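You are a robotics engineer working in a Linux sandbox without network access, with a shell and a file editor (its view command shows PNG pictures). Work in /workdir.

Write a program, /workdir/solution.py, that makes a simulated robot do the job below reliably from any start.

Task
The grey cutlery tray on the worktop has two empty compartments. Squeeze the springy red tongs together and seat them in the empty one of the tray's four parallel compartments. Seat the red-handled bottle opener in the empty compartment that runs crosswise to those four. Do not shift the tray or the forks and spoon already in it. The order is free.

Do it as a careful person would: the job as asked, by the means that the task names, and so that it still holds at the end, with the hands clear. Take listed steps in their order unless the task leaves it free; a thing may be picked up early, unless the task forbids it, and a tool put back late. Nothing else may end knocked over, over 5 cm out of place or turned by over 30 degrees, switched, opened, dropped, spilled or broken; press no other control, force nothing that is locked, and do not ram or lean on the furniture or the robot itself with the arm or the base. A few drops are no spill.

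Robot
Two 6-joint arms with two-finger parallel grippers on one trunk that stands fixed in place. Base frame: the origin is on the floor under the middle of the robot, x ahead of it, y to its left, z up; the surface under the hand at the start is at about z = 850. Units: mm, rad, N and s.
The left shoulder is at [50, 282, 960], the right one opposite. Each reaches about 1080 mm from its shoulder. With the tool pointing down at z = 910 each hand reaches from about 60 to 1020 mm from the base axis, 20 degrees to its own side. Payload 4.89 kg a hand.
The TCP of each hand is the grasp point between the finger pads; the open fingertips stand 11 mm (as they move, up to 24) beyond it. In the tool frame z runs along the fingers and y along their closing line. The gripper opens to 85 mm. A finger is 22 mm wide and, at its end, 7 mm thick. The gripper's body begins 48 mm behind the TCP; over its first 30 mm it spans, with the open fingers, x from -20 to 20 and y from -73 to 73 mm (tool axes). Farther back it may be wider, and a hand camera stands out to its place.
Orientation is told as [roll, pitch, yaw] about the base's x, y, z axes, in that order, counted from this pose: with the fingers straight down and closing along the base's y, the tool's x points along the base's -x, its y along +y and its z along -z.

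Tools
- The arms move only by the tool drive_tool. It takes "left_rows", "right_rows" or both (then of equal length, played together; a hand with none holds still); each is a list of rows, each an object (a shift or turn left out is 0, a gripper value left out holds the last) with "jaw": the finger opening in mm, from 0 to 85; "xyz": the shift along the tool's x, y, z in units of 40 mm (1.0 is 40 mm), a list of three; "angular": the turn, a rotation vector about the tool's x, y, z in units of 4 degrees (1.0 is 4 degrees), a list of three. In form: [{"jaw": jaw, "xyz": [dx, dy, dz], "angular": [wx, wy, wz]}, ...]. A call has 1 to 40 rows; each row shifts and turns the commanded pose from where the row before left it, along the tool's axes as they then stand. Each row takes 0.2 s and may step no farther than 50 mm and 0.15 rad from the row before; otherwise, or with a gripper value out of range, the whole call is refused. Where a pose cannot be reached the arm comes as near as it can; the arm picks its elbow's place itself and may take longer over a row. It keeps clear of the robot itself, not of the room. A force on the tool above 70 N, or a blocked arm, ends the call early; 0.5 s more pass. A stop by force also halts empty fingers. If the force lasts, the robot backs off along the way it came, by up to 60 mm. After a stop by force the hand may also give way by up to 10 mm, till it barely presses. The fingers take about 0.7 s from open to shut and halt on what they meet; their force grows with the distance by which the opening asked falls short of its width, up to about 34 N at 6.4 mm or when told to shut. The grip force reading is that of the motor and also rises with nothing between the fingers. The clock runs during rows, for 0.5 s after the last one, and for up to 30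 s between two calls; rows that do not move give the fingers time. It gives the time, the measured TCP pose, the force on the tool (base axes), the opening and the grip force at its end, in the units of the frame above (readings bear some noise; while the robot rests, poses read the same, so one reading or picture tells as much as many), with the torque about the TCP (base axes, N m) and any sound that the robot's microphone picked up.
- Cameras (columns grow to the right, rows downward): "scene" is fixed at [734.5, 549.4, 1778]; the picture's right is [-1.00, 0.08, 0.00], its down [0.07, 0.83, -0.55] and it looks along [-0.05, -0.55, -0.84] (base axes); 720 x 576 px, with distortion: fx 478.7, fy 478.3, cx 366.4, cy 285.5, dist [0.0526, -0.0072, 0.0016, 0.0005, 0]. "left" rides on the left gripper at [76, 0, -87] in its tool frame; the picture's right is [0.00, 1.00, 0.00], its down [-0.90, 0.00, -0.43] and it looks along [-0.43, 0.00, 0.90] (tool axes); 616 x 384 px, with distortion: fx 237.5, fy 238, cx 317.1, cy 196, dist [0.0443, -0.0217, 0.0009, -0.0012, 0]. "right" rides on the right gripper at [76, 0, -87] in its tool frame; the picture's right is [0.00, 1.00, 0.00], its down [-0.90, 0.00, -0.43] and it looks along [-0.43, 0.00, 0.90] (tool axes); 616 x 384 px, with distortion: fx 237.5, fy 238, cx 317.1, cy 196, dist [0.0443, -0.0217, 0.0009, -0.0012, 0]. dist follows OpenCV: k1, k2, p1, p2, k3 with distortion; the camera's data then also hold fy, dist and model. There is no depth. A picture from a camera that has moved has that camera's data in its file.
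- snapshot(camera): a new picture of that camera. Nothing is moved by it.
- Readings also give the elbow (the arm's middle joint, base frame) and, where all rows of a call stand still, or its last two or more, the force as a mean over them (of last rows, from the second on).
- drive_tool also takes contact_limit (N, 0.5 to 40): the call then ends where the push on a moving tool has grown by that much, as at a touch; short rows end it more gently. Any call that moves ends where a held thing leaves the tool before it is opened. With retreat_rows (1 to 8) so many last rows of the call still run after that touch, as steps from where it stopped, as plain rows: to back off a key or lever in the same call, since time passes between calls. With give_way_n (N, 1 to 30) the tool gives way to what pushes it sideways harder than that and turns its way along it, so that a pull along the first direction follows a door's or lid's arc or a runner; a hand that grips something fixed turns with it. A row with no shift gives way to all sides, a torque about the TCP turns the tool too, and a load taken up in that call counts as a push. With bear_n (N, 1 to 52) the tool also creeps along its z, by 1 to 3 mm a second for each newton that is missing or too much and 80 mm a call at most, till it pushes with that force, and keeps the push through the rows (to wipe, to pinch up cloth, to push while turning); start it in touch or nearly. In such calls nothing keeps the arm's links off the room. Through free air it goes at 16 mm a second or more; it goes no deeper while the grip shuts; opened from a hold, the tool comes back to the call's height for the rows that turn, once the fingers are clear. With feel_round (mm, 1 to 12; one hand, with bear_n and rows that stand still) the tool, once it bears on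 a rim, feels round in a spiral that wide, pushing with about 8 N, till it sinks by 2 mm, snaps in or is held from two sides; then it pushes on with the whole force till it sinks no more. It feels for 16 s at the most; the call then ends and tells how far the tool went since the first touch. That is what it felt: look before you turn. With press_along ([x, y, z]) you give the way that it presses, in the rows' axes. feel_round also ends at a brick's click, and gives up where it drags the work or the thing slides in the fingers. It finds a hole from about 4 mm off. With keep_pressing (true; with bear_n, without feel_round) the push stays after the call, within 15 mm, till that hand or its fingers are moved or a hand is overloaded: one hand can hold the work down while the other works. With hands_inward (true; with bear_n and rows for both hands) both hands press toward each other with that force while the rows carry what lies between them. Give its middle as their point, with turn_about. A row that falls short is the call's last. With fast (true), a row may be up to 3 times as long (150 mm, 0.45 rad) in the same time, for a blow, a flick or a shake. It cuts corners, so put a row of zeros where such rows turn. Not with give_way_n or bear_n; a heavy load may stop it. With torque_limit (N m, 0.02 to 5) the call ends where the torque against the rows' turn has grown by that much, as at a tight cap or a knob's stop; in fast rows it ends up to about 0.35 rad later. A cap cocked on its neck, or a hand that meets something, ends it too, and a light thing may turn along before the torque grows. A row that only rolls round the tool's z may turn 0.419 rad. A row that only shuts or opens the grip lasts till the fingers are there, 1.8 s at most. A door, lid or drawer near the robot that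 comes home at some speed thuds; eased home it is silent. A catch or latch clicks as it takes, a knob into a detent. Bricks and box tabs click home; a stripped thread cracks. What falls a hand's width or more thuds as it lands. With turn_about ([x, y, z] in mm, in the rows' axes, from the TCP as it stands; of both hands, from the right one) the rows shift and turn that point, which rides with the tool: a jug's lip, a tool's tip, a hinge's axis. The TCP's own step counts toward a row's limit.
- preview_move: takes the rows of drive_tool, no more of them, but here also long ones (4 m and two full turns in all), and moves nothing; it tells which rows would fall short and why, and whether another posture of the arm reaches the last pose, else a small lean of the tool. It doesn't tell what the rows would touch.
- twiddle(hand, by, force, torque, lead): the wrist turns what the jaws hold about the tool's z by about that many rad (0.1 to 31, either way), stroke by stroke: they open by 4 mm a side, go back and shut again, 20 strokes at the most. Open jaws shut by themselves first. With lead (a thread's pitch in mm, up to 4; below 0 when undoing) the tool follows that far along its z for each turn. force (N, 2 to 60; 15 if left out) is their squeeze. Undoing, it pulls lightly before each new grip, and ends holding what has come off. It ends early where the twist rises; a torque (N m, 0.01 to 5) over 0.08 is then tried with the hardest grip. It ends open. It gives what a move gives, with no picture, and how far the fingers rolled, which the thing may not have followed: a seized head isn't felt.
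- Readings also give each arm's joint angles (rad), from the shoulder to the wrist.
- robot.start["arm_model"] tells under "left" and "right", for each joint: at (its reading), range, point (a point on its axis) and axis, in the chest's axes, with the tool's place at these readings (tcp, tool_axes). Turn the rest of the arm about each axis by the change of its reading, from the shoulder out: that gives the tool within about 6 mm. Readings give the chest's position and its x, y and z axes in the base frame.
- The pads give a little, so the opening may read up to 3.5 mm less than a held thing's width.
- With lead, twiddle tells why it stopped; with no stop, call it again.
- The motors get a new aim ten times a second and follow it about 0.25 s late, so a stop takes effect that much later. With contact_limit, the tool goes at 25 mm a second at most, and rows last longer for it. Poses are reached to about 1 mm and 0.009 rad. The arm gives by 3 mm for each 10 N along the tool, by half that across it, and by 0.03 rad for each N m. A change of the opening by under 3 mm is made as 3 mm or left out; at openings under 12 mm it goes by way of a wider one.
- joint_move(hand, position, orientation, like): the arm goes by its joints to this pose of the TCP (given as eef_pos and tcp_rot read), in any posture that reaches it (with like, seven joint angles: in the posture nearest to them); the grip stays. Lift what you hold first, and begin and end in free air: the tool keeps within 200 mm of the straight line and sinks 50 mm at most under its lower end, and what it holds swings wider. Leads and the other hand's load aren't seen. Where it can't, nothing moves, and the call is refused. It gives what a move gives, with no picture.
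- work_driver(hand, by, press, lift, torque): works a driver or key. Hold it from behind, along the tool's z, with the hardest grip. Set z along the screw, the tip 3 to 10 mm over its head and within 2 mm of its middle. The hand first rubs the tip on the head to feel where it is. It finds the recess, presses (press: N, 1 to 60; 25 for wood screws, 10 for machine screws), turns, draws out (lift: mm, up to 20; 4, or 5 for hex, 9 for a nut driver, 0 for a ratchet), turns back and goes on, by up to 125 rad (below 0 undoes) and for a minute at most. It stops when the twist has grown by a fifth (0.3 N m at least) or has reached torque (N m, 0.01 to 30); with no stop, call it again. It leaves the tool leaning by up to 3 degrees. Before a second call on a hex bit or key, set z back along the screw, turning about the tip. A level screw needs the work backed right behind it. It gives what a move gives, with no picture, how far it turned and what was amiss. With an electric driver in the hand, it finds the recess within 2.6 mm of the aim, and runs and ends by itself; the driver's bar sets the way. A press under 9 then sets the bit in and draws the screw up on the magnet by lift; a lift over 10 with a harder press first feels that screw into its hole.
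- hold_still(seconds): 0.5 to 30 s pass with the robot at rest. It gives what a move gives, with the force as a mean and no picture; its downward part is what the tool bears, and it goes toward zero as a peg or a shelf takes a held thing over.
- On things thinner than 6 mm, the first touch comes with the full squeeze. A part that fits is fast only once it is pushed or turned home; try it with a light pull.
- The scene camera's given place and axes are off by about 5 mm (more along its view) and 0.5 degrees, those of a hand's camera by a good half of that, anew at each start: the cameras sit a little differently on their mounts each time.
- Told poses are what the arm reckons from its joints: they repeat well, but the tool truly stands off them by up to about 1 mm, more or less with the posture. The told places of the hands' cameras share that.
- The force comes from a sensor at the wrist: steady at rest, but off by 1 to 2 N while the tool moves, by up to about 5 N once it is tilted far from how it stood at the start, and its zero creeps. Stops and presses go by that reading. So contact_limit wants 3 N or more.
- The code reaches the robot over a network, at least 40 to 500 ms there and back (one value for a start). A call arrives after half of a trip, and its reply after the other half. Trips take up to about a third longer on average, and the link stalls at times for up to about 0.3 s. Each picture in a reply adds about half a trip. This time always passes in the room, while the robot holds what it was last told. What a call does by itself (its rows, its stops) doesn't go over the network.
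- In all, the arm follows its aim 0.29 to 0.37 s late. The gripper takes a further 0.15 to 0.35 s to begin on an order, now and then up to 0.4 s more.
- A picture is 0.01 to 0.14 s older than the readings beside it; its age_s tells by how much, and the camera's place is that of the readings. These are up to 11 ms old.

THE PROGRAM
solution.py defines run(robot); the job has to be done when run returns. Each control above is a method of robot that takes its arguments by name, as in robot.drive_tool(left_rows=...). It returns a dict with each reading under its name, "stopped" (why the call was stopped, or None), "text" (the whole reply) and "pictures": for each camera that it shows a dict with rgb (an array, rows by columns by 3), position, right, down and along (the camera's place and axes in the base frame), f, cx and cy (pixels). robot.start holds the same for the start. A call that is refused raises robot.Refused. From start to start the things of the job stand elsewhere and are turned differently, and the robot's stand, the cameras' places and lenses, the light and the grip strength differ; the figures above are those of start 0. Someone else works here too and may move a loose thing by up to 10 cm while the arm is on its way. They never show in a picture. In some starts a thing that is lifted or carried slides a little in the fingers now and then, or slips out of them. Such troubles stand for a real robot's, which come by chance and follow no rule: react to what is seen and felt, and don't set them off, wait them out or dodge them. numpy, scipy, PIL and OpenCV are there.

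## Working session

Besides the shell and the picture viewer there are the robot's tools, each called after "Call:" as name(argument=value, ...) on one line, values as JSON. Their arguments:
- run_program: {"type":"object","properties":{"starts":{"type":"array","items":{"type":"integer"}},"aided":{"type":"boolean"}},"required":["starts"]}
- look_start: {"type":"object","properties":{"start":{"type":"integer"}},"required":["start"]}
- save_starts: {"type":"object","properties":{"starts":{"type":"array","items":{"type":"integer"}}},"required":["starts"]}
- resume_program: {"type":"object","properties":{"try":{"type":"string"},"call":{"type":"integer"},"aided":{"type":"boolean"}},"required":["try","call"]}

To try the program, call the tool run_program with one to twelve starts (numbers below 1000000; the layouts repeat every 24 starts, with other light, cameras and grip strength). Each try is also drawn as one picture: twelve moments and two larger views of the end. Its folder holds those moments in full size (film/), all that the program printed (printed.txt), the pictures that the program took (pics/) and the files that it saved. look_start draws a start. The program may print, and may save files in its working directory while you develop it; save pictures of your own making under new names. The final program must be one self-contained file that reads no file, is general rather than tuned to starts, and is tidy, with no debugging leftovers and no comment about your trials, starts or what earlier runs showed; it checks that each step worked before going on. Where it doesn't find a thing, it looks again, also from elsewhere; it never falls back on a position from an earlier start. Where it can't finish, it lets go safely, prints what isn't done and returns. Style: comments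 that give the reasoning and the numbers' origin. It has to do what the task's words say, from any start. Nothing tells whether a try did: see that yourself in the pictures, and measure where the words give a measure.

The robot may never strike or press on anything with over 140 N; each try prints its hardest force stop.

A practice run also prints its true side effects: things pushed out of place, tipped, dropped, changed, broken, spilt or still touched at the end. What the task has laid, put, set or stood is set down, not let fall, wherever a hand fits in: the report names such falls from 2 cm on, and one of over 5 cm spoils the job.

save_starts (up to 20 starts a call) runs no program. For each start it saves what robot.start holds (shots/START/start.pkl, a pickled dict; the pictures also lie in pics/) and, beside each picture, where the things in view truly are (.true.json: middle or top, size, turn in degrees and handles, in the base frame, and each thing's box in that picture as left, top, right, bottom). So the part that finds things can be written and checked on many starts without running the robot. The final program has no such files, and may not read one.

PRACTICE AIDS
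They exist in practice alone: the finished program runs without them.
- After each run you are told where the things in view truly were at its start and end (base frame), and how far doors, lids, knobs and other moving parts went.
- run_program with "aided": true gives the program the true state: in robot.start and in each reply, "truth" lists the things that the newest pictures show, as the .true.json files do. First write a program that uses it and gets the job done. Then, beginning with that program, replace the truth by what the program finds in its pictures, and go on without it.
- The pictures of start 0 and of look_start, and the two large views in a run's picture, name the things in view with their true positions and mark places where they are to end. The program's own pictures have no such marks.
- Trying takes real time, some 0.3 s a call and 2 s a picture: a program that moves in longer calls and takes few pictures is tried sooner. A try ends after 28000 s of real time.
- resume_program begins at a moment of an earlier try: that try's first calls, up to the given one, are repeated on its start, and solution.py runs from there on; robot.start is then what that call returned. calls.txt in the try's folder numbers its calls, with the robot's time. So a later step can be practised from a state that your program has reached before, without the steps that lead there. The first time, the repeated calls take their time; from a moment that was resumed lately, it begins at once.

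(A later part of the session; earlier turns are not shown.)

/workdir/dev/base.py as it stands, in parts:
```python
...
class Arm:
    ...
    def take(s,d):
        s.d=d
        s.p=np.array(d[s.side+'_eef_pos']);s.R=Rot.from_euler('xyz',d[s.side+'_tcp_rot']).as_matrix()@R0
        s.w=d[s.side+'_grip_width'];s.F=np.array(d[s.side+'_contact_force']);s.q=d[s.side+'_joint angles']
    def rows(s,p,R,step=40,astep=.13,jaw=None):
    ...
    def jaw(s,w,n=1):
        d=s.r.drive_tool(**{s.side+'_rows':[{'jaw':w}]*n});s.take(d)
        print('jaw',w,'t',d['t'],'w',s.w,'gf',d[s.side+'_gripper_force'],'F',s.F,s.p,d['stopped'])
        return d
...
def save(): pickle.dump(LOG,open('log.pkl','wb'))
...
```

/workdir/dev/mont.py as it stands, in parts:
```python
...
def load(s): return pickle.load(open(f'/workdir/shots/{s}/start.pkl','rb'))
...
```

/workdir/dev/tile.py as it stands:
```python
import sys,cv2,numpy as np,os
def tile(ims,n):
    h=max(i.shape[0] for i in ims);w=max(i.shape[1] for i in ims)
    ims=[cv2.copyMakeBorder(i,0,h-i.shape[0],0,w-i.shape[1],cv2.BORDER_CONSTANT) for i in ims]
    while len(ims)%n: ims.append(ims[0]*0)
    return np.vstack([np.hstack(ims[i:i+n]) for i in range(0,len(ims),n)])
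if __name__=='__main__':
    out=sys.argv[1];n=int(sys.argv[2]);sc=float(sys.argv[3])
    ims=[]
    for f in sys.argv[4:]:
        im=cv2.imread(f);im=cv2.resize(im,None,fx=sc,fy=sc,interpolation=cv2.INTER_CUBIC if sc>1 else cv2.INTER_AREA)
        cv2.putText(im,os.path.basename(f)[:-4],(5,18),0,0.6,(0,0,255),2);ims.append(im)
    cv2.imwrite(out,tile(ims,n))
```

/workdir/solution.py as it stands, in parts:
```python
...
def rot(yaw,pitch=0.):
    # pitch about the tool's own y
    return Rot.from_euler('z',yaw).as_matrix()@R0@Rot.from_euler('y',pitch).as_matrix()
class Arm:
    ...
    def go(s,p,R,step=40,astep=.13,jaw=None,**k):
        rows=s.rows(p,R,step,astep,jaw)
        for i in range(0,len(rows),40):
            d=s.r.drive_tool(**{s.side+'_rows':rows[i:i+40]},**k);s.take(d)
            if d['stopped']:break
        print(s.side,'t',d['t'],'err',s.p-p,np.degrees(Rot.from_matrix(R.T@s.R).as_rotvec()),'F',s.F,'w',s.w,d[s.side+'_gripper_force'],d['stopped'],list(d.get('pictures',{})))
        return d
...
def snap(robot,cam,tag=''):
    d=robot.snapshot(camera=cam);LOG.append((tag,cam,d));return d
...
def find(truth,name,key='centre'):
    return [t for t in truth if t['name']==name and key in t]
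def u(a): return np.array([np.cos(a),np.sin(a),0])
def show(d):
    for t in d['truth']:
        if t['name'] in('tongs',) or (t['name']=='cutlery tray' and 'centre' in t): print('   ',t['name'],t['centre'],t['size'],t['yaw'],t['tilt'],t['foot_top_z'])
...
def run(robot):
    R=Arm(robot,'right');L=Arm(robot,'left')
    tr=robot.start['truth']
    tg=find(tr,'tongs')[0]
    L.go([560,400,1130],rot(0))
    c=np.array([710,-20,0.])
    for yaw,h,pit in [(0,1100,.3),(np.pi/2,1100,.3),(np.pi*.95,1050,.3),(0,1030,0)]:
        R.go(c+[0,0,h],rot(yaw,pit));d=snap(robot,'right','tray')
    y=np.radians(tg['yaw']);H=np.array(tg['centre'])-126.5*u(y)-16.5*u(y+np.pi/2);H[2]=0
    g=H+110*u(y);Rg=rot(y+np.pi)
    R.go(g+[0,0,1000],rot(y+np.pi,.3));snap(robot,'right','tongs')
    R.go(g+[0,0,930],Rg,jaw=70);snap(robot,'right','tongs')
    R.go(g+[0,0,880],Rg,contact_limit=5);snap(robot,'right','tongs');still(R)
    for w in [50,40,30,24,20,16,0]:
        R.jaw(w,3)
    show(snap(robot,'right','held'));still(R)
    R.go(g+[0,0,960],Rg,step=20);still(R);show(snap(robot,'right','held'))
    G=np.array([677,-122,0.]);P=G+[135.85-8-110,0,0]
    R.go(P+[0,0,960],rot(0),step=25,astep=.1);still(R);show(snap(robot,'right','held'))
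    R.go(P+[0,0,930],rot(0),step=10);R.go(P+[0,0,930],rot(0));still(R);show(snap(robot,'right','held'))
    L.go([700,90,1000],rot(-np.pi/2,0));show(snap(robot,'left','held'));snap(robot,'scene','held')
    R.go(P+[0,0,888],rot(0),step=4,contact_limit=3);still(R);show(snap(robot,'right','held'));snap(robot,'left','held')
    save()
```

```bash
cd /workdir; python3 - <<'E'
import pickle
for tag,cam,d in pickle.load(open('runs/004_start15/log.pkl','rb'))[:8]:
    print(tag,d['pictures'][cam]['position'],[(t['centre'],t['yaw']) for t in d['truth'] if t['name']=='tongs'])
E
python3 - <<'E'
s=open('/workdir/solution.py').read()
a=s.index("    y=np.radians(tg['yaw'])");b=s.index("    R.go(g+[0,0,880]")
s=s[:a]+'''    for h,pit in[(1000,.3),(980,.3),(930,0)]:
        y=np.radians(tg['yaw']);H=np.array(tg['centre'])-126.5*u(y)-16.5*u(y+np.pi/2);H[2]=0
        g=H+110*u(y);Rg=rot(y+np.pi)
        R.go(g+[0,0,h],rot(y+np.pi,pit),jaw=70);d=snap(robot,'right','tongs');tg=find(d['truth'],'tongs')[0];show(d)
'''+s[b:]
open('/workdir/solution.py','w').write(s)
E
```

```text
tray [ 660.   -22.8 1204.5] [([594.0, -315.0, 865.0], -99.0)]
tray [ 658.9  -26.2 1203.8] [([594.0, -315.0, 865.0], -99.0)]
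tray [ 658.8  -36.  1199. ] [([594.0, -315.0, 865.0], -99.0)]
tray [ 633.4  -21.1 1116.7] [([594.0, -315.0, 865.0], -99.0)]
tongs [ 574.1 -343.2 1105.3] [([594.0, -315.0, 865.0], -99.0)]
tongs [ 569.1 -371.  1016.9] [([528.0, -331.0, 865.0], -93.0)]
tongs [ 568.9 -373.   966.4] [([507.0, -334.0, 865.0], -89.0)]
held [ 569.5 -373.1  966.4] [([507.0, -334.0, 865.0], -89.0)]
```

Call:
run_program(starts=[15], aided=true)

```text
start 15: the program ran to its end; ended at 60 s after 44 calls; force stops 0; side effects: none; picture: runs/005_start15/film.png
truly, at the start (base frame, mm): tongs middle [594.0, -315.0, 865.0], turned -99.0 degrees; cutlery tray top [677.0, -122.0, 854.0], turned -90.0 degrees; bottle opener middle [560.0, 363.0, 862.0], turned 170.0 degrees; cutlery tray top [848.0, -20.0, 854.0], turned -90.0 degrees; cereal bowl middle [760.0, 270.0, 884.0], turned -90.0 degrees; fork middle [665.0, 96.0, 865.0], turned 0.0 degrees; tumbler middle [715.0, -340.0, 896.0], turned -90.0 degrees; fork middle [687.0, 68.0, 865.0], turned 0.0 degrees; sponge middle [730.0, 430.0, 866.0]; fork middle [659.0, 0.0, 865.0], turned 0.0 degrees; fork middle [695.0, 28.0, 865.0], turned 0.0 degrees; mug middle [725.0, -510.0, 897.0], turned -110.0 degrees; spoon middle [665.0, -53.0, 863.0], turned 2.0 degrees
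truly, at the end (base frame, mm): tongs middle [515.0, -307.0, 865.0], turned -67.0 degrees; cutlery tray top [677.0, -122.0, 854.0], turned -90.0 degrees; bottle opener middle [560.0, 363.0, 862.0], turned 170.0 degrees; cutlery tray top [848.0, -20.0, 854.0], turned -90.0 degrees; spoon middle [665.0, -53.0, 863.0], turned 2.0 degrees; cutlery tray middle [710.0, -20.0, 875.0], turned -90.0 degrees; fork middle [659.0, 0.0, 865.0], turned 0.0 degrees; fork middle [665.0, 96.0, 865.0], turned 0.0 degrees; fork middle [687.0, 68.0, 865.0], turned 0.0 degrees; fork middle [695.0, 28.0, 865.0], turned 0.0 degrees; tumbler middle [715.0, -340.0, 896.0], turned -90.0 degrees; cereal bowl middle [760.0, 270.0, 884.0], turned -90.0 degrees; toaster cancel button middle [825.0, -340.0, 888.0], slid to -0.0 (shut 0.0, open 2.0); dish brush middle [885.0, 290.0, 870.0], turned -87.0 degrees; toaster browning dial middle [822.0, -400.0, 888.0], turned to 100.0 degrees (shut 0.0, open 250.0); teaspoon middle [975.0, 220.0, 857.0], turned -86.0 degrees
truly, parts that move: toaster cancel button slides from 0 (shut) to 2 (open) mm: -0 at the start, -0 to -0 on the way, -0 at the end; top right drawer slides from 0 (shut) to 400 (open) mm: 0 at the start, 0 to 0 on the way, 0 at the end; toaster browning dial turns from 0 (shut) to 250 (open) degrees: 100 at the start, 100 to 100 on the way, 100 at the end; toaster lever slides from 0 (shut) to 76 (open) mm: -0 at the start, -0 to -0 on the way, -0 at the end
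.   -0.11  0.04] F [0.  0.1 0.6] w 69.9 0.2 None []
  still [ 580.  -296.1  879.5] [-0.2  0.   0.5] [0.0, -0.03, 0.0] 69.9
jaw 50 t 23.6 w 50.4 gf 0.1 F [0.4 0.1 0.3] [ 580.  -296.1  879.5] None
jaw 40 t 25.3 w 40.3 gf 0.1 F [ 0.  -0.1  0.4] [ 580.  -296.1  879.5] None
jaw 30 t 27.2 w 30.4 gf 0.0 F [0.  0.  0.2] [ 580.  -296.1  879.5] None
jaw 24 t 29.0 w 24.4 gf 0.0 F [-0.1  0.1  0.3] [ 580.  -296.1  879.5] None
jaw 20 t 30.9 w 20.4 gf 0.1 F [-0.2  0.2  0.1] [ 580.  -296.1  879.5] None
jaw 16 t 32.8 w 16.4 gf 0.0 F [0.4 0.1 0.2] [ 580.  -296.1  879.5] None
jaw 0 t 34.9 w 0.0 gf 23.3 F [-0.1  0.1  0.2] [ 580.  -296.1  879.5] None
    tongs [515.0, -307.0, 865.0] [269.0, 45.0, 30.0] -67.0 0 [850.0, 880.0]
    cutlery tray [710.0, -20.0, 875.0] [290.0, 360.0, 50.0] -90.0 0 [850.0, 900.0]
  still [ 580.  -296.1  879.5] [-0.2  0.1  0.2] [-0.01, -0.03, 0.01] 0.0
right t 38.6 err [ 0.12  0.22 -0.2 ] [ 0.11 -0.11  0.04] F [-0.1  0.1 -0.1] w 0.0 23.5 None []
  still [ 580.6 -295.9  959.8] [-0.1  0.  -0.4] [0.01, -0.01, 0.0] 0.0
    tongs [515.0, -307.0, 865.0] [269.0, 45.0, 30.0] -67.0 0 [850.0, 880.0]
    cutlery tray [710.0, -20.0, 875.0] [290.0, 360.0, 50.0] -90.0 0 [850.0, 900.0]
right t 44.3 err [-1.05  0.3  -0.7 ] [ 0.4   0.29 -0.4 ] F [-0.2 -0.3  0.4] w 0.0 23.2 None []
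  still [ 693.8 -122.   959.5] [-0.5  0.2  0.6] [-0.02, -0.08, 0.0] 0.0
    tongs [515.0, -307.0, 865.0] [269.0, 45.0, 30.0] -67.0 0 [850.0, 880.0]
    cutlery tray [710.0, -20.0, 875.0] [290.0, 360.0, 50.0] -90.0 0 [850.0, 900.0]
right t 47.6 err [0.35 0.   0.1 ] [-0.11 -0.12  0.52] F [0.3 0.2 0.6] w 0.0 22.8 None []
right t 48.7 err [0.25 0.   0.2 ] [-0.11 -0.06 -0.  ] F [0.2 0.3 0.5] w 0.0 23.1 None []
  still [ 695.1 -122.   930.2] [0.2 0.1 0.5] [-0.02, 0.03, 0.02] 0.0
    tongs [515.0, -307.0, 865.0] [269.0, 45.0, 30.0] -67.0 0 [850.0, 880.0]
    cutlery tray [710.0, -20.0, 875.0] [290.0, 360.0, 50.0] -90.0 0 [850.0, 900.0]
left t 54.0 err [ 0.  -0.1 -0.1] [ 0.    0.17 -0.1 ] F [-0.3  0.6  0. ] w 85.3 0.0 None []
    tongs [515.0, -307.0, 865.0] [269.0, 45.0, 30.0] -67.0 0 [850.0, 880.0]
    cutlery tray [710.0, -20.0, 875.0] [290.0, 360.0, 50.0] -90.0 0 [850.0, 900.0]
right t 57.7 err [0.25 0.2  0.1 ] [-0.11 -0.06 -0.  ] F [-0.3 -0.2  0.2] w 0.0 23.1 None []
  still [ 695.1 -121.9  888.1] [-0.4 -0.1  0.5] [0.02, -0.06, 0.01] 0.0
    tongs [515.0, -307.0, 865.0] [269.0, 45.0, 30.0] -67.0 0 [850.0, 880.0]
    cutlery tray [710.0, -20.0, 875.0] [290.0, 360.0, 50.0] -90.0 0 [850.0, 900.0]
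```

```bash
cd /workdir; python3 - <<'E'
s=open('/workdir/solution.py').read()
a=s.index("    for h,pit in[(1000");b=s.index("    for w in [50")
s=s[:a]+'''    hs=[(980,.3),(930,0),(880,0)];i=0
    while i<3:
        h,pit=hs[i]
        y=np.radians(tg['yaw']);H=np.array(tg['centre'])-126.5*u(y)-16.5*u(y+np.pi/2);H[2]=0
        g=H+110*u(y);Rg=rot(y+np.pi)
        R.go(g+[0,0,h],rot(y+np.pi,pit),jaw=70,**({'contact_limit':5} if i==2 else {}));d=snap(robot,'right','tongs');t2=find(d['truth'],'tongs')[0];show(d)
        if t2['centre']==tg['centre']: i+=1
        else: R.go([R.p[0],R.p[1],960],R.R);i=1
        tg=t2
'''+s[b:]
open('/workdir/solution.py','w').write(s)
E
```

```text
(no output)
```

Call:
run_program(starts=[15], aided=true)

```text
start 15: the program ran to its end; ended at 57 s after 41 calls; force stops 0; side effects: tongs is still touched; tongs/arm is still touched; picture: runs/006_start15/film.png
truly, at the start (base frame, mm): tongs middle [594.0, -315.0, 865.0], turned -99.0 degrees; cutlery tray top [677.0, -122.0, 854.0], turned -90.0 degrees; bottle opener middle [560.0, 363.0, 862.0], turned 170.0 degrees; cutlery tray top [848.0, -20.0, 854.0], turned -90.0 degrees; cereal bowl middle [760.0, 270.0, 884.0], turned -90.0 degrees; fork middle [665.0, 96.0, 865.0], turned 0.0 degrees; tumbler middle [715.0, -340.0, 896.0], turned -90.0 degrees; fork middle [687.0, 68.0, 865.0], turned 0.0 degrees; sponge middle [730.0, 430.0, 866.0]; fork middle [659.0, 0.0, 865.0], turned 0.0 degrees; fork middle [695.0, 28.0, 865.0], turned 0.0 degrees; mug middle [725.0, -510.0, 897.0], turned -110.0 degrees; spoon middle [665.0, -53.0, 863.0], turned 2.0 degrees
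truly, at the end (base frame, mm): tongs middle [679.0, -120.0, 905.0], turned 173.0 degrees; cutlery tray top [677.0, -122.0, 854.0], turned -90.0 degrees; bottle opener middle [560.0, 363.0, 862.0], turned 170.0 degrees; cutlery tray top [848.0, -20.0, 854.0], turned -90.0 degrees; spoon middle [665.0, -53.0, 863.0], turned 2.0 degrees; cutlery tray middle [710.0, -20.0, 875.0], turned -90.0 degrees; fork middle [659.0, 0.0, 865.0], turned 0.0 degrees; fork middle [665.0, 96.0, 865.0], turned 0.0 degrees; fork middle [687.0, 68.0, 865.0], turned 0.0 degrees; fork middle [695.0, 28.0, 865.0], turned 0.0 degrees; tumbler middle [715.0, -340.0, 896.0], turned -90.0 degrees; cereal bowl middle [760.0, 270.0, 884.0], turned -90.0 degrees; toaster cancel button middle [825.0, -340.0, 888.0], slid to -0.0 (shut 0.0, open 2.0); dish brush middle [885.0, 290.0, 870.0], turned -87.0 degrees; toaster browning dial middle [822.0, -400.0, 888.0], turned to 100.0 degrees (shut 0.0, open 250.0); teaspoon middle [975.0, 220.0, 857.0], turned -86.0 degrees
truly, parts that move: toaster cancel button slides from 0 (shut) to 2 (open) mm: -0 at the start, -0 to -0 on the way, -0 at the end; top right drawer slides from 0 (shut) to 400 (open) mm: 0 at the start, 0 to 0 on the way, 0 at the end; toaster browning dial turns from 0 (shut) to 250 (open) degrees: 100 at the start, 100 to 100 on the way, 100 at the end; toaster lever slides from 0 (shut) to 76 (open) mm: -0 at the start, -0 to -0 on the way, -0 at the end
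  879.4] None
jaw 40 t 22.4 w 41.2 gf 2.7 F [0.2 0.3 1.3] [ 580.2 -296.7  879.7] None
jaw 30 t 24.5 w 29.6 gf 3.4 F [-0.4  0.3  2.9] [ 580.3 -297.   880. ] None
jaw 24 t 26.4 w 22.9 gf 4.2 F [ 0.  -0.3  3.2] [ 580.4 -297.1  880. ] None
jaw 20 t 28.2 w 20.4 gf 5.0 F [-0.4  0.   3.2] [ 580.3 -297.1  880. ] None
jaw 16 t 30.8 w 17.2 gf 2.9 F [-0.5  0.1  1.8] [ 580.2 -297.1  879.6] None
jaw 0 t 32.8 w 12.4 gf 30.3 F [-0.4  0.1  2.9] [ 580.3 -297.2  879.6] None
    tongs [576.0, -313.0, 865.0] [269.0, 45.0, 30.0] -106.0 0 [850.0, 880.0]
    cutlery tray [710.0, -20.0, 875.0] [290.0, 360.0, 50.0] -90.0 0 [850.0, 900.0]
  still [ 580.3 -297.2  879.6] [-0.4  0.1  3.2] [0.0, 0.0, 0.02] 12.4
right t 36.5 err [ 0.12  0.02 -0.3 ] [ 0.11 -0.   -0.13] F [-0.1  0.4 -1.1] w 12.4 30.5 None []
  still [ 580.6 -296.   959.6] [ 0.   0.2 -1.4] [0.01, 0.01, -0.01] 12.4
    tongs [576.0, -311.0, 945.0] [269.0, 45.0, 30.0] -106.0 0 [930.0, 960.0]
    cutlery tray [710.0, -20.0, 875.0] [290.0, 360.0, 50.0] -90.0 0 [850.0, 900.0]
right t 42.2 err [ 0.95 -0.9  -0.5 ] [-0.11  0.4   0.  ] F [-0.1  0.2 -1.3] w 12.4 29.9 None []
  still [ 695.8 -123.   959.9] [-0.5  0.2 -1.7] [-0.01, -0.1, 0.0] 12.4
    tongs [680.0, -121.0, 946.0] [269.0, 45.0, 30.0] 172.0 0 [930.0, 961.0]
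    cutlery tray [710.0, -20.0, 875.0] [290.0, 360.0, 50.0] -90.0 0 [850.0, 900.0]
right t 45.5 err [-0.25  0.2   0.1 ] [-0.11 -0.17 -0.11] F [ 0.2 -0.2 -1.6] w 12.4 30.2 None []
right t 46.6 err [-0.25  0.2  -0.2 ] [-0.11  0.23 -0.11] F [ 0.3  0.1 -1.2] w 12.4 30.1 None []
  still [ 694.7 -121.8  929.9] [ 0.2  0.  -1.1] [0.0, 0.0, 0.0] 12.4
    tongs [679.0, -120.0, 915.0] [269.0, 45.0, 30.0] 173.0 0 [900.0, 931.0]
    cutlery tray [710.0, -20.0, 875.0] [290.0, 360.0, 50.0] -90.0 0 [850.0, 900.0]
left t 51.9 err [-0.2 -0.3 -0.4] [-0.34  0.23  0.07] F [-0.5 -0.2  0. ] w 85.3 0.0 None []
    tongs [679.0, -120.0, 915.0] [269.0, 45.0, 30.0] 173.0 0 [900.0, 931.0]
    cutlery tray [710.0, -20.0, 875.0] [290.0, 360.0, 50.0] -90.0 0 [850.0, 900.0]
right t 54.2 err [ 0.05  0.2  33.3 ] [-0.11 -0.23 -0.11] F [ 0.   0.  -1.5] w 12.4 30.3 stopped in row 4 (right hand): the force on the tool changed by as much as was asked; the commanded pose now lies on the row's line, as far along as the tool got []
  still [ 695.  -121.8  921.4] [ 0.2  0.  -1.1] [0.0, -0.01, 0.0] 12.4
    tongs [679.0, -120.0, 905.0] [269.0, 45.0, 30.0] 173.0 4 [881.0, 929.0]
    cutlery tray [710.0, -20.0, 875.0] [290.0, 360.0, 50.0] -90.0 0 [850.0, 900.0]
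```

```bash
cd /workdir/runs/006_start15; ls pics | grep png | tr '\n' ' '; head -22 printed.txt | cut -c1-150; cd pics;  python3 /workdir/dev/tile.py /workdir/dev/m0.png 3 1 $(ls *_right.png | tail -7) $(ls *_left.png | tail -2)
```

```text
000_left.png 000_right.png 000_scene.png 003_right.png 006_right.png 008_right.png 010_right.png 013_right.png 015_right.png 018_right.png 028_right.png 033_right.png 037_right.png 042_right.png 044_left.png 045_scene.png 048_right.png 049_left.png left t 1.8 err [-0.2  0.1 -0.1] [ 0.11  0.11 -0.  ] F [-0.6 -0.7  0.1] w 85.3 0.1 None []
right t 4.8 err [-2.8 -2.1 -0.6] [ 0.03 -0.4  -0.11] F [ 0.1  0.4 -0.8] w 85.3 0.0 None []
right t 6.3 err [-4.  -2.8 -1.4] [-25.23  -0.41  82.87] F [ 0.2  0.8 -0.2] w 85.3 0.0 None []
right t 7.9 err [-5.  -3.1 44.3] [-45.35  -0.6  150.06] F [ 0.5  0.8 -0.3] w 85.3 0.1 None []
right t 9.8 err [-1.  -0.5  0. ] [ 0.11 -0.   -0.11] F [0.3 0.8 0. ] w 85.3 0.1 None []
right t 13.5 err [ 1.12  0.12 -0.3 ] [-0.04 -0.29 -0.07] F [-0.6 -0.4  0.6] w 69.9 0.0 None []
    tongs [594.0, -315.0, 865.0] [269.0, 45.0, 30.0] -99.0 0 [850.0, 880.0]
    cutlery tray [710.0, -20.0, 875.0] [290.0, 360.0, 50.0] -90.0 0 [850.0, 900.0]
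right t 15.3 err [-0.48  0.72  0.7 ] [0.06 0.29 0.1 ] F [0.1 0.1 0.3] w 70.3 0.0 None []
    tongs [594.0, -315.0, 865.0] [269.0, 45.0, 30.0] -99.0 0 [850.0, 880.0]
    cutlery tray [710.0, -20.0, 875.0] [290.0, 360.0, 50.0] -90.0 0 [850.0, 900.0]
right t 18.6 err [ 0.02 -0.58 -0.7 ] [ 0.   -0.17  0.1 ] F [-0.1  0.1  0.3] w 69.9 0.0 None []
    tongs [594.0, -315.0, 865.0] [269.0, 45.0, 30.0] -99.0 0 [850.0, 880.0]
    cutlery tray [710.0, -20.0, 875.0] [290.0, 360.0, 50.0] -90.0 0 [850.0, 900.0]
jaw 50 t 20.8 w 50.4 gf 0.0 F [0.1 0.1 0.4] [ 580.2 -296.7  879.4] None
jaw 40 t 22.4 w 41.2 gf 2.7 F [0.2 0.3 1.3] [ 580.2 -296.7  879.7] None
jaw 30 t 24.5 w 29.6 gf 3.4 F [-0.4  0.3  2.9] [ 580.3 -297.   880. ] None
jaw 24 t 26.4 w 22.9 gf 4.2 F [ 0.  -0.3  3.2] [ 580.4 -297.1  880. ] None
jaw 20 t 28.2 w 20.4 gf 5.0 F [-0.4  0.   3.2] [ 580.3 -297.1  880. ] None
jaw 16 t 30.8 w 17.2 gf 2.9 F [-0.5  0.1  1.8] [ 580.2 -297.1  879.6] None
jaw 0 t 32.8 w 12.4 gf 30.3 F [-0.4  0.1  2.9] [ 580.3 -297.2  879.6] None
    tongs [576.0, -313.0, 865.0] [269.0, 45.0, 30.0] -106.0 0 [850.0, 880.0]
```

View /workdir/dev/m0.png

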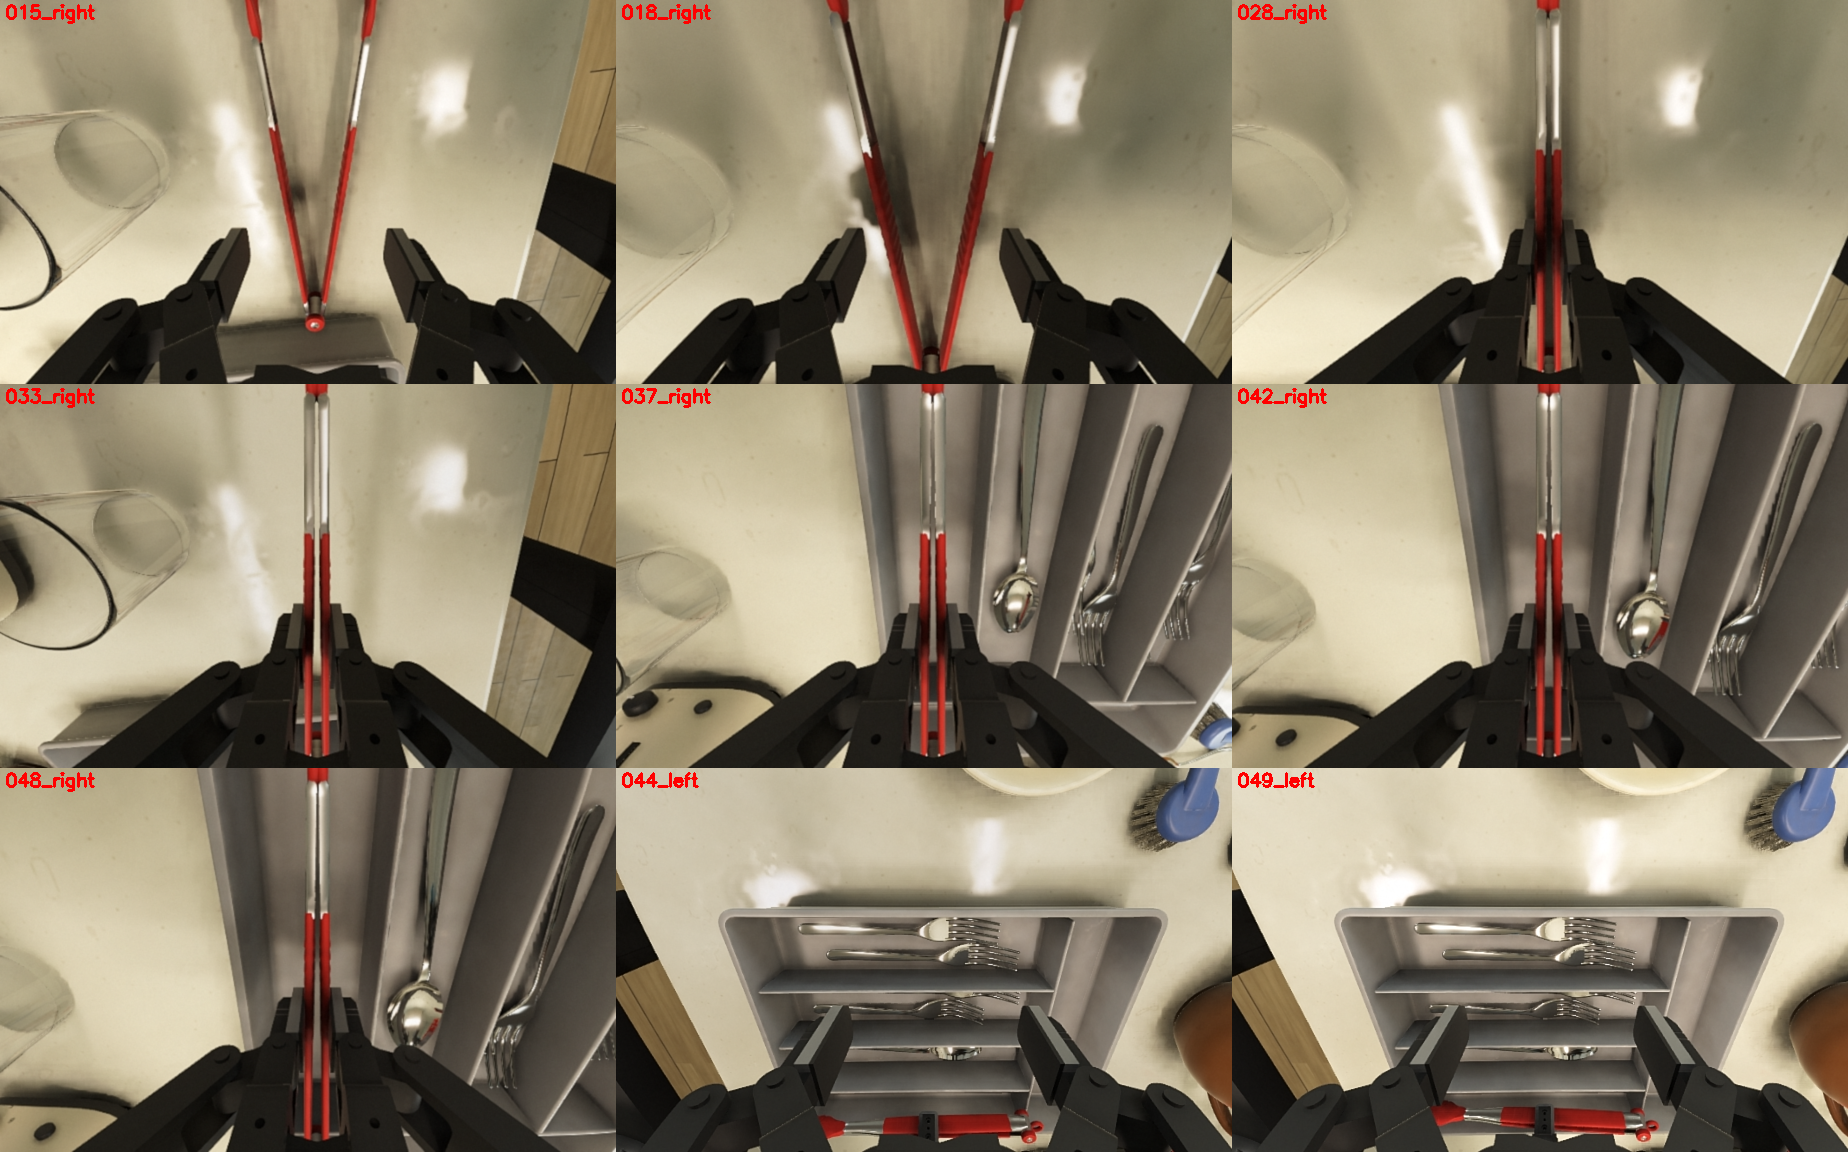

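```bash
cd /workdir; tail -12 runs/006_start15/calls.txt | tr '\n' ';'; cat dev/base.py > solution.py; cat >> solution.py <<'E'
def u(a): return np.array([np.cos(a),np.sin(a),0])
def show(d):
    print('   ',[(t['centre'],t['yaw'],t['tilt'],t['foot_top_z']) for t in d['truth'] if t['name'] in('tongs',) or (t['name']=='cutlery tray' and 'centre' in t)])
def step(A,p,R,n=3):
    d=A.r.drive_tool(right_rows=A.rows(p,R,step=5)+[{}]*n);A.take(d);A.M=np.array(d['right_moment']);return d
def run(robot):
    R=Arm(robot,'right');Rt=rot(0)
    for dx in [0,1,2,3,4,5,6,8]:
        P=np.array([695+dx,-122,0.]);step(R,P+[0,0,933],Rt);step(R,P+[0,0,933],Rt);F0=R.F.copy();M0=R.M.copy();out=[]
        for z in np.arange(930,905,-1.5):
            d=step(R,P+[0,0,z],Rt)
            if abs(R.M[1]-M0[1])>.08 or np.linalg.norm(R.F-F0)>1:break
        print(dx,R.p,R.F-F0,R.M-M0,end='');show(d)
        step(R,P+[0,0,933],Rt)
E
```

```text
30 43.9 s snapshot;31 45.5 s drive_tool;32 46.6 s drive_tool;33 48.0 s drive_tool;34 48.3 s snapshot;35 51.9 s drive_tool;36 52.1 s snapshot;37 52.5 s snapshot;38 54.2 s drive_tool;39 55.7 s drive_tool;40 56.0 s snapshot;41 56.3 s snapshot;
```

Call:
resume_program(try="006_start15", call=33, aided=true)

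```text
start 15: the program ran to its end; ended at 163 s after 67 calls; force stops 0; side effects: tongs is still touched; tongs/arm is still touched; picture: runs/007_start15/film.png
truly, at the start (base frame, mm): tongs middle [594.0, -315.0, 865.0], turned -99.0 degrees; cutlery tray top [677.0, -122.0, 854.0], turned -90.0 degrees; bottle opener middle [560.0, 363.0, 862.0], turned 170.0 degrees; cutlery tray top [848.0, -20.0, 854.0], turned -90.0 degrees; cereal bowl middle [760.0, 270.0, 884.0], turned -90.0 degrees; fork middle [665.0, 96.0, 865.0], turned 0.0 degrees; tumbler middle [715.0, -340.0, 896.0], turned -90.0 degrees; fork middle [687.0, 68.0, 865.0], turned 0.0 degrees; sponge middle [730.0, 430.0, 866.0]; fork middle [659.0, 0.0, 865.0], turned 0.0 degrees; fork middle [695.0, 28.0, 865.0], turned 0.0 degrees; mug middle [725.0, -510.0, 897.0], turned -110.0 degrees; spoon middle [665.0, -53.0, 863.0], turned 2.0 degrees
truly, at the end (base frame, mm): tongs middle [687.0, -120.0, 917.0], turned 173.0 degrees; cutlery tray top [677.0, -122.0, 854.0], turned -90.0 degrees; bottle opener middle [560.0, 363.0, 862.0], turned 170.0 degrees; cutlery tray top [848.0, -20.0, 854.0], turned -90.0 degrees; spoon middle [665.0, -53.0, 863.0], turned 2.0 degrees; cutlery tray middle [710.0, -20.0, 875.0], turned -90.0 degrees; fork middle [659.0, 0.0, 865.0], turned 0.0 degrees; fork middle [695.0, 28.0, 865.0], turned 0.0 degrees; fork middle [687.0, 68.0, 865.0], turned 0.0 degrees; tumbler middle [715.0, -340.0, 896.0], turned -90.0 degrees; fork middle [665.0, 96.0, 865.0], turned 0.0 degrees; top right drawer middle [642.0, -118.0, 689.0], slid to 0.0 (shut 0.0, open 400.0); toaster cancel button middle [825.0, -340.0, 888.0], slid to -0.0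 (shut 0.0, open 2.0); toaster browning dial middle [822.0, -400.0, 888.0], turned to 100.0 degrees (shut 0.0, open 250.0); sponge middle [730.0, 430.0, 866.0]; toaster lever middle [931.0, -370.0, 976.0], slid to -0.0 (shut 0.0, open 76.0)
truly, parts that move: toaster cancel button slides from 0 (shut) to 2 (open) mm: -0 at the start, -0 to -0 on the way, -0 at the end; top right drawer slides from 0 (shut) to 400 (open) mm: 0 at the start, 0 to 0 on the way, 0 at the end; toaster browning dial turns from 0 (shut) to 250 (open) degrees: 100 at the start, 100 to 100 on the way, 100 at the end; toaster lever slides from 0 (shut) to 76 (open) mm: -0 at the start, -0 to -0 on the way, -0 at the end
0 [ 695.1 -122.2  924.8] [-0.6  0.1  1. ] [ 0.   -0.19  0.  ]    [([679.0, -120.0, 910.0], 172.0, 1, [892.0, 927.0]), ([710.0, -20.0, 875.0], -90.0, 0, [850.0, 900.0])]
1 [ 696.1 -122.   924.6] [-0.2 -0.1  1.6] [-0.01 -0.03  0.  ]    [([681.0, -120.0, 909.0], 172.0, 1, [892.0, 927.0]), ([710.0, -20.0, 875.0], -90.0, 0, [850.0, 900.0])]
2 [ 696.7 -122.2  930. ] [-0.7  0.7  0.5] [-0.1  -0.1   0.01]    [([681.0, -120.0, 915.0], 172.0, 1, [897.0, 932.0]), ([710.0, -20.0, 875.0], -90.0, 0, [850.0, 900.0])]
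3 [ 698.2 -121.7  923.6] [-0.9 -1.2  0.6] [ 0.02 -0.24 -0.07]    [([683.0, -120.0, 908.0], 173.0, 2, [889.0, 927.0]), ([710.0, -20.0, 875.0], -90.0, 0, [850.0, 900.0])]
4 [ 698.7 -122.   922.7] [ 0.6 -1.2  1.8] [ 0.04 -0.14 -0.08]    [([683.0, -120.0, 907.0], 172.0, 2, [887.0, 927.0]), ([710.0, -20.0, 875.0], -90.0, 0, [850.0, 900.0])]
5 [ 699.7 -122.6  921.7] [-0.5  0.6  1.5] [-0.08 -0.15  0.02]    [([684.0, -121.0, 906.0], 172.0, 3, [885.0, 927.0]), ([710.0, -20.0, 875.0], -90.0, 0, [850.0, 900.0])]
6 [ 701.3 -121.5  922.2] [0.7 0.7 1.2] [-0.07 -0.05  0.03]    [([686.0, -120.0, 906.0], 172.0, 2, [886.0, 927.0]), ([710.0, -20.0, 875.0], -90.0, 0, [850.0, 900.0])]
8 [ 702.3 -121.9  921.7] [ 0.5 -0.1  1.9] [ 0.03 -0.1   0.  ]    [([687.0, -120.0, 906.0], 172.0, 3, [884.0, 927.0]), ([710.0, -20.0, 875.0], -90.0, 0, [850.0, 900.0])]
```

```bash
cd /workdir; sed -i 's/for dx in \[0,1,2,3,4,5,6,8\]/for dx in [-3,-2,-4,-5,-6,-7,-1]/; s/np.arange(930,905,-1.5)/np.arange(927,890,-1.5)/; s/>.08 or np.linalg.norm(R.F-F0)>1/>.12 or np.linalg.norm(R.F-F0)>1.5/' solution.py
```

```text
(no output)
```

Call:
resume_program(try="006_start15", call=33, aided=true)

```text
start 15: the program ran to its end; ended at 308 s after 149 calls; force stops 0; side effects: tongs is still touched; tongs/arm is still touched; picture: runs/008_start15/film.png
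truly, at the start (base frame, mm): tongs middle [594.0, -315.0, 865.0], turned -99.0 degrees; cutlery tray top [677.0, -122.0, 854.0], turned -90.0 degrees; bottle opener middle [560.0, 363.0, 862.0], turned 170.0 degrees; cutlery tray top [848.0, -20.0, 854.0], turned -90.0 degrees; cereal bowl middle [760.0, 270.0, 884.0], turned -90.0 degrees; fork middle [665.0, 96.0, 865.0], turned 0.0 degrees; tumbler middle [715.0, -340.0, 896.0], turned -90.0 degrees; fork middle [687.0, 68.0, 865.0], turned 0.0 degrees; sponge middle [730.0, 430.0, 866.0]; fork middle [659.0, 0.0, 865.0], turned 0.0 degrees; fork middle [695.0, 28.0, 865.0], turned 0.0 degrees; mug middle [725.0, -510.0, 897.0], turned -110.0 degrees; spoon middle [665.0, -53.0, 863.0], turned 2.0 degrees
truly, at the end (base frame, mm): tongs middle [678.0, -120.0, 918.0], turned 172.0 degrees; cutlery tray top [673.0, -122.0, 854.0], turned -91.0 degrees; bottle opener middle [560.0, 363.0, 862.0], turned 170.0 degrees; cutlery tray top [845.0, -21.0, 854.0], turned -91.0 degrees; spoon middle [662.0, -53.0, 863.0], turned 2.0 degrees; cutlery tray middle [707.0, -20.0, 875.0], turned -91.0 degrees; fork middle [657.0, 0.0, 865.0], turned 0.0 degrees; fork middle [693.0, 28.0, 865.0], turned -1.0 degrees; fork middle [685.0, 68.0, 865.0], turned -1.0 degrees; tumbler middle [715.0, -340.0, 896.0], turned -90.0 degrees; fork middle [663.0, 96.0, 865.0], turned -1.0 degrees; toaster cancel button middle [825.0, -340.0, 888.0], slid to -0.0 (shut 0.0, open 2.0); toaster browning dial middle [822.0, -400.0, 888.0], turned to 100.0 degrees (shut 0.0, open 250.0); sponge middle [730.0, 430.0, 866.0]; toaster lever middle [931.0, -370.0, 976.0], slid to -0.0 (shut 0.0, open 76.0); cereal bowl middle [760.0, 270.0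, 884.0], turned -90.0 degrees
truly, parts that move: toaster cancel button slides from 0 (shut) to 2 (open) mm: -0 at the start, -0 to -0 on the way, -0 at the end; toaster browning dial turns from 0 (shut) to 250 (open) degrees: 100 at the start, 100 to 100 on the way, 100 at the end; toaster lever slides from 0 (shut) to 76 (open) mm: -0 at the start, -0 to -0 on the way, -0 at the end
-3 [ 692.  -122.1  891.2] [-0.7  0.3  0.2] [-0.05 -0.1   0.01]    [([676.0, -120.0, 876.0], 173.0, 0, [861.0, 892.0]), ([710.0, -20.0, 875.0], -90.0, 0, [850.0, 900.0])]
-2 [ 693.4 -122.   912.2] [-1.8 -0.2  0.3] [0.05 0.06 0.01]    [([678.0, -120.0, 898.0], 173.0, 0, [882.0, 913.0]), ([710.0, -20.0, 875.0], -90.0, 0, [850.0, 900.0])]
-4 [ 690.8 -122.5  891. ] [0.3 0.  0.3] [0.01 0.04 0.01]    [([675.0, -120.0, 876.0], 172.0, 0, [861.0, 892.0]), ([710.0, -20.0, 875.0], -90.0, 0, [850.0, 900.0])]
-5 [ 689.4 -122.1  902. ] [ 2.6 -0.3  0.4] [0.02 0.06 0.03]    [([674.0, -120.0, 887.0], 172.0, 0, [872.0, 903.0]), ([709.0, -20.0, 875.0], -90.0, 0, [850.0, 900.0])]
-6 [ 688.4 -122.9  894.1] [2.2 0.4 1.5] [-0.04  0.17 -0.02]    [([673.0, -121.0, 880.0], 172.0, 0, [864.0, 896.0]), ([708.0, -20.0, 875.0], -90.0, 0, [850.0, 900.0])]
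-7 [ 687.7 -122.5  891.6] [ 1.9 -0.6  1.8] [0.02 0.1  0.08]    [([672.0, -120.0, 877.0], 172.0, 1, [861.0, 894.0]), ([707.0, -20.0, 875.0], -91.0, 0, [850.0, 900.0])]
-1 [ 694.9 -123.   927.2] [-0.5 -0.1  1.2] [ 0.01 -0.22  0.  ]    [([680.0, -121.0, 913.0], 172.0, 0, [897.0, 928.0]), ([707.0, -20.0, 875.0], -91.0, 0, [850.0, 900.0])]
```

```bash
cd /workdir; cat dev/base.py > solution.py; cat >> solution.py <<'E'
def u(a): return np.array([np.cos(a),np.sin(a),0])
def show(d,n='tongs'):
    print('   ',[(t['centre'],t['yaw'],t['tilt'],t['foot_top_z']) for t in d['truth'] if t['name']==n or (t['name']=='cutlery tray' and 'centre' in t)])
def step(A,p,R,n=3):
    d=A.r.drive_tool(**{A.side+'_rows':A.rows(p,R,step=5,astep=.03)+[{}]*n});A.take(d);A.M=np.array(d[A.side+'_moment']);return d
def run(robot):
    R=Arm(robot,'right');Rt=rot(np.radians(8));L=Arm(robot,'left')
    P=np.array([692,-122,0.]);step(R,P+[0,0,933],Rt)
    for z in [920,905,895,888,886,884,883]:
        d=step(R,P+[0,0,z],Rt);print(z,R.p,R.F,R.M)
    show(d);snap(robot,'right','in');Rt=rot(0)
    d=step(R,P+[0,0,884],Rt);print(R.p,R.F,R.M);show(d)
    for w in [25,32,37,41,45,49,53]:
        d=R.jaw(w,3);show(snap(robot,'right','rel'))
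    R.jaw(43,3)
    R.go(P+[0,0,960],Rt,step=10);show(snap(robot,'right','rel'))
    R.go(P+[0,0,1030],rot(np.pi/2,.18),jaw=85);show(snap(robot,'right','done'))
    R.go([480,-450,1100],rot(0))
    op=dict(centre=[560.0, 363.0, 862.0],yaw=170)
    hs=[(1000,.2),(930,0),(877,0)];i=0
    while i<3:
        h,pit=hs[i];y=np.radians(op['yaw']);g=np.array(op['centre'])-12*u(y);g[2]=0;Rg=rot(y-np.pi)
        L.go(g+[0,0,h],rot(y-np.pi,pit),jaw=55,**({'contact_limit':5} if i==2 else {}));d=snap(robot,'left','opener');t2=find(d['truth'],'bottle opener')[0]
        if t2['centre']==op['centre']: i+=1
        else: L.go([L.p[0],L.p[1],960],L.R);i=1
        op=t2
    L.jaw(0,2);show(snap(robot,'left','held'),'bottle opener')
    d=step(L,g+[0,0,940],Rg);print(L.F,L.M);show(snap(robot,'left','held'),'bottle opener')
    Rt=rot(-np.pi/2);P=np.array([848,20,0]);L.go(P+[0,0,935],Rt,step=25,astep=.1);show(snap(robot,'left','held'),'bottle opener')
    for z in [900,886,884,882,880]:
        d=step(L,P+[0,0,z],Rt);print(z,L.p,L.F,L.M)
    show(snap(robot,'left','held'),'bottle opener');L.jaw(32,2);L.go(P+[0,0,940],Rt,step=10);show(snap(robot,'left','done'),'bottle opener')
    save()
E
```

```text
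(no output)
```

Call:
resume_program(try="006_start15", call=33, aided=true)

```text
start 15: the program ran to its end; ended at 141 s after 51 calls; force stops 0; side effects: bowl was pushed out of place; picture: runs/009_start15/film.png
truly, at the start (base frame, mm): tongs middle [594.0, -315.0, 865.0], turned -99.0 degrees; cutlery tray top [677.0, -122.0, 854.0], turned -90.0 degrees; bottle opener middle [560.0, 363.0, 862.0], turned 170.0 degrees; cutlery tray top [848.0, -20.0, 854.0], turned -90.0 degrees; cereal bowl middle [760.0, 270.0, 884.0], turned -90.0 degrees; fork middle [665.0, 96.0, 865.0], turned 0.0 degrees; tumbler middle [715.0, -340.0, 896.0], turned -90.0 degrees; fork middle [687.0, 68.0, 865.0], turned 0.0 degrees; sponge middle [730.0, 430.0, 866.0]; fork middle [659.0, 0.0, 865.0], turned 0.0 degrees; fork middle [695.0, 28.0, 865.0], turned 0.0 degrees; mug middle [725.0, -510.0, 897.0], turned -110.0 degrees; spoon middle [665.0, -53.0, 863.0], turned 2.0 degrees
truly, at the end (base frame, mm): tongs middle [677.0, -131.0, 869.0], turned 176.0 degrees; cutlery tray top [677.0, -121.0, 854.0], turned -90.0 degrees; bottle opener middle [849.0, 31.0, 866.0], turned 91.0 degrees; cutlery tray top [848.0, -20.0, 854.0], turned -90.0 degrees; fork middle [696.0, 28.0, 865.0], turned 0.0 degrees; cutlery tray middle [710.0, -20.0, 875.0], turned -90.0 degrees; fork middle [688.0, 68.0, 865.0], turned 0.0 degrees; spoon middle [665.0, -52.0, 863.0], turned 2.0 degrees; fork middle [660.0, 0.0, 865.0], turned 0.0 degrees; fork middle [666.0, 97.0, 865.0], turned 0.0 degrees; teapot middle [1040.0, -10.0, 909.0], turned -82.0 degrees; teapot lid middle [1041.0, -14.0, 979.0], turned -82.0 degrees; teaspoon middle [975.0, 220.0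, 857.0], turned -86.0 degrees; cereal bowl middle [796.0, 257.0, 884.0], turned -39.0 degrees; dish brush middle [885.0, 290.0, 870.0], turned -87.0 degrees; spray bottle middle [1080.0, 210.0, 985.0], turned -80.0 degrees
truly, parts that move: toaster cancel button slides from 0 (shut) to 2 (open) mm: -0 at the start, -0 to -0 on the way, -0 at the end; toaster browning dial turns from 0 (shut) to 250 (open) degrees: 100 at the start, 100 to 100 on the way, 100 at the end; toaster lever slides from 0 (shut) to 76 (open) mm: -0 at the start, -0 to -0 on the way, -0 at the end; dial turns from 0 (shut) to 355 (open) degrees: 0 at the start, 0 to 0 on the way, 0 at the end
692.1 -123.   883.6] None
    [([676.0, -132.0, 869.0], 176.0, 0, [854.0, 884.0]), ([710.0, -20.0, 875.0], -90.0, 0, [850.0, 900.0])]
jaw 49 t 89.0 w 39.7 gf 0.0 F [-0.9 -3.   3. ] [ 692.1 -123.3  883.8] None
    [([676.0, -132.0, 869.0], 176.0, 0, [854.0, 884.0]), ([710.0, -20.0, 875.0], -90.0, 0, [850.0, 900.0])]
jaw 53 t 96.0 w 39.7 gf 0.1 F [-0.3 -0.3  0.1] [ 692.1 -123.3  883.8] None
    [([677.0, -132.0, 869.0], 176.0, 0, [854.0, 884.0]), ([710.0, -20.0, 875.0], -90.0, 0, [850.0, 900.0])]
jaw 43 t 97.9 w 39.7 gf 0.0 F [ 0.  -0.2 -0.1] [ 692.1 -123.3  883.8] None
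right t 100.3 err [ 0.  -0.9 -0.9] [-0.63 -0.17  0.17] F [-0.1 -0.2  0. ] w 42.8 0.0 None []
    [([676.0, -132.0, 869.0], 177.0, 0, [854.0, 884.0]), ([709.0, -20.0, 875.0], -90.0, 0, [850.0, 900.0])]
right t 104.2 err [-0.2  0.7  0.1] [ 0.06  0.17 -0.01] F [-0.3 -0.4 -0.1] w 84.8 0.0 None []
    [([676.0, -132.0, 869.0], 177.0, 0, [854.0, 884.0]), ([709.0, -20.0, 875.0], -90.0, 0, [850.0, 900.0])]
right t 108.0 err [-0.5  0.4 -0.4] [-0.23  0.    0.  ] F [ 0.   0.1 -0.4] w 84.8 0.1 None []
left t 109.7 err [ 0.58 -0.62  0.7 ] [ 0.12 -0.06 -0.03] F [-0.2 -0.1  0.3] w 55.2 0.0 None []
left t 111.3 err [-0.02  0.78  0.  ] [ 0.11 -0.   -0.09] F [-0.5  0.1  0.4] w 55.2 0.1 None []
left t 114.7 err [ 0.48  0.38 -0.4 ] [-0.52 -0.    0.43] F [-0.3 -0.4  0.3] w 55.2 0.2 None []
jaw 0 t 117.1 w 20.8 gf 30.8 F [-0.2  0.2  0.1] [572.2 361.4 876.5] None
    [([560.0, 363.0, 862.0], 171.0, 1, [850.0, 873.0]), ([709.0, -20.0, 875.0], -90.0, 0, [850.0, 900.0])]
[-0.3  0.7 -0.5] [-0.12 -0.04 -0.01]
    [([560.0, 363.0, 925.0], 171.0, 0, [914.0, 937.0])]
left t 126.3 err [1.3 1.  1.1] [-0.   -0.17 -0.16] F [-0.3  0.2 -0.2] w 20.8 30.9 None []
    [([849.0, 33.0, 919.0], 91.0, 4, [903.0, 936.0]), ([709.0, -20.0, 875.0], -90.0, 0, [850.0, 900.0])]
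900 [847.9  20.4 900.4] [-0.6  0.1  0.2] [-0.01 -0.08  0.  ]
886 [847.5  19.6 886. ] [-0.4  0.2 -0.1] [-0.05 -0.06  0.01]
884 [847.6  20.7 884.2] [-0.3  0.   0.9] [ 0.09 -0.05  0.01]
882 [849.1  20.  881.6] [-0.8  0.   0.5] [ 0.06 -0.07  0.03]
880 [847.6  19.4 880.7] [ 0.1 -0.4  1.9] [0.05 0.01 0.01]
    [([847.0, 31.0, 866.0], 91.0, 0, [854.0, 878.0]), ([709.0, -20.0, 875.0], -90.0, 0, [850.0, 900.0])]
jaw 32 t 138.9 w 31.3 gf 0.1 F [-0.8 -0.1  4.1] [847.7  19.2 881.4] None
left t 141.0 err [-0.2  0.9 -0.9] [ 0.   -0.23  0.3 ] F [-0.4 -0.4 -0.4] w 31.9 0.1 None []
    [([849.0, 31.0, 866.0], 91.0, 0, [854.0, 877.0]), ([710.0, -20.0, 875.0], -90.0, 0, [850.0, 900.0])]
```

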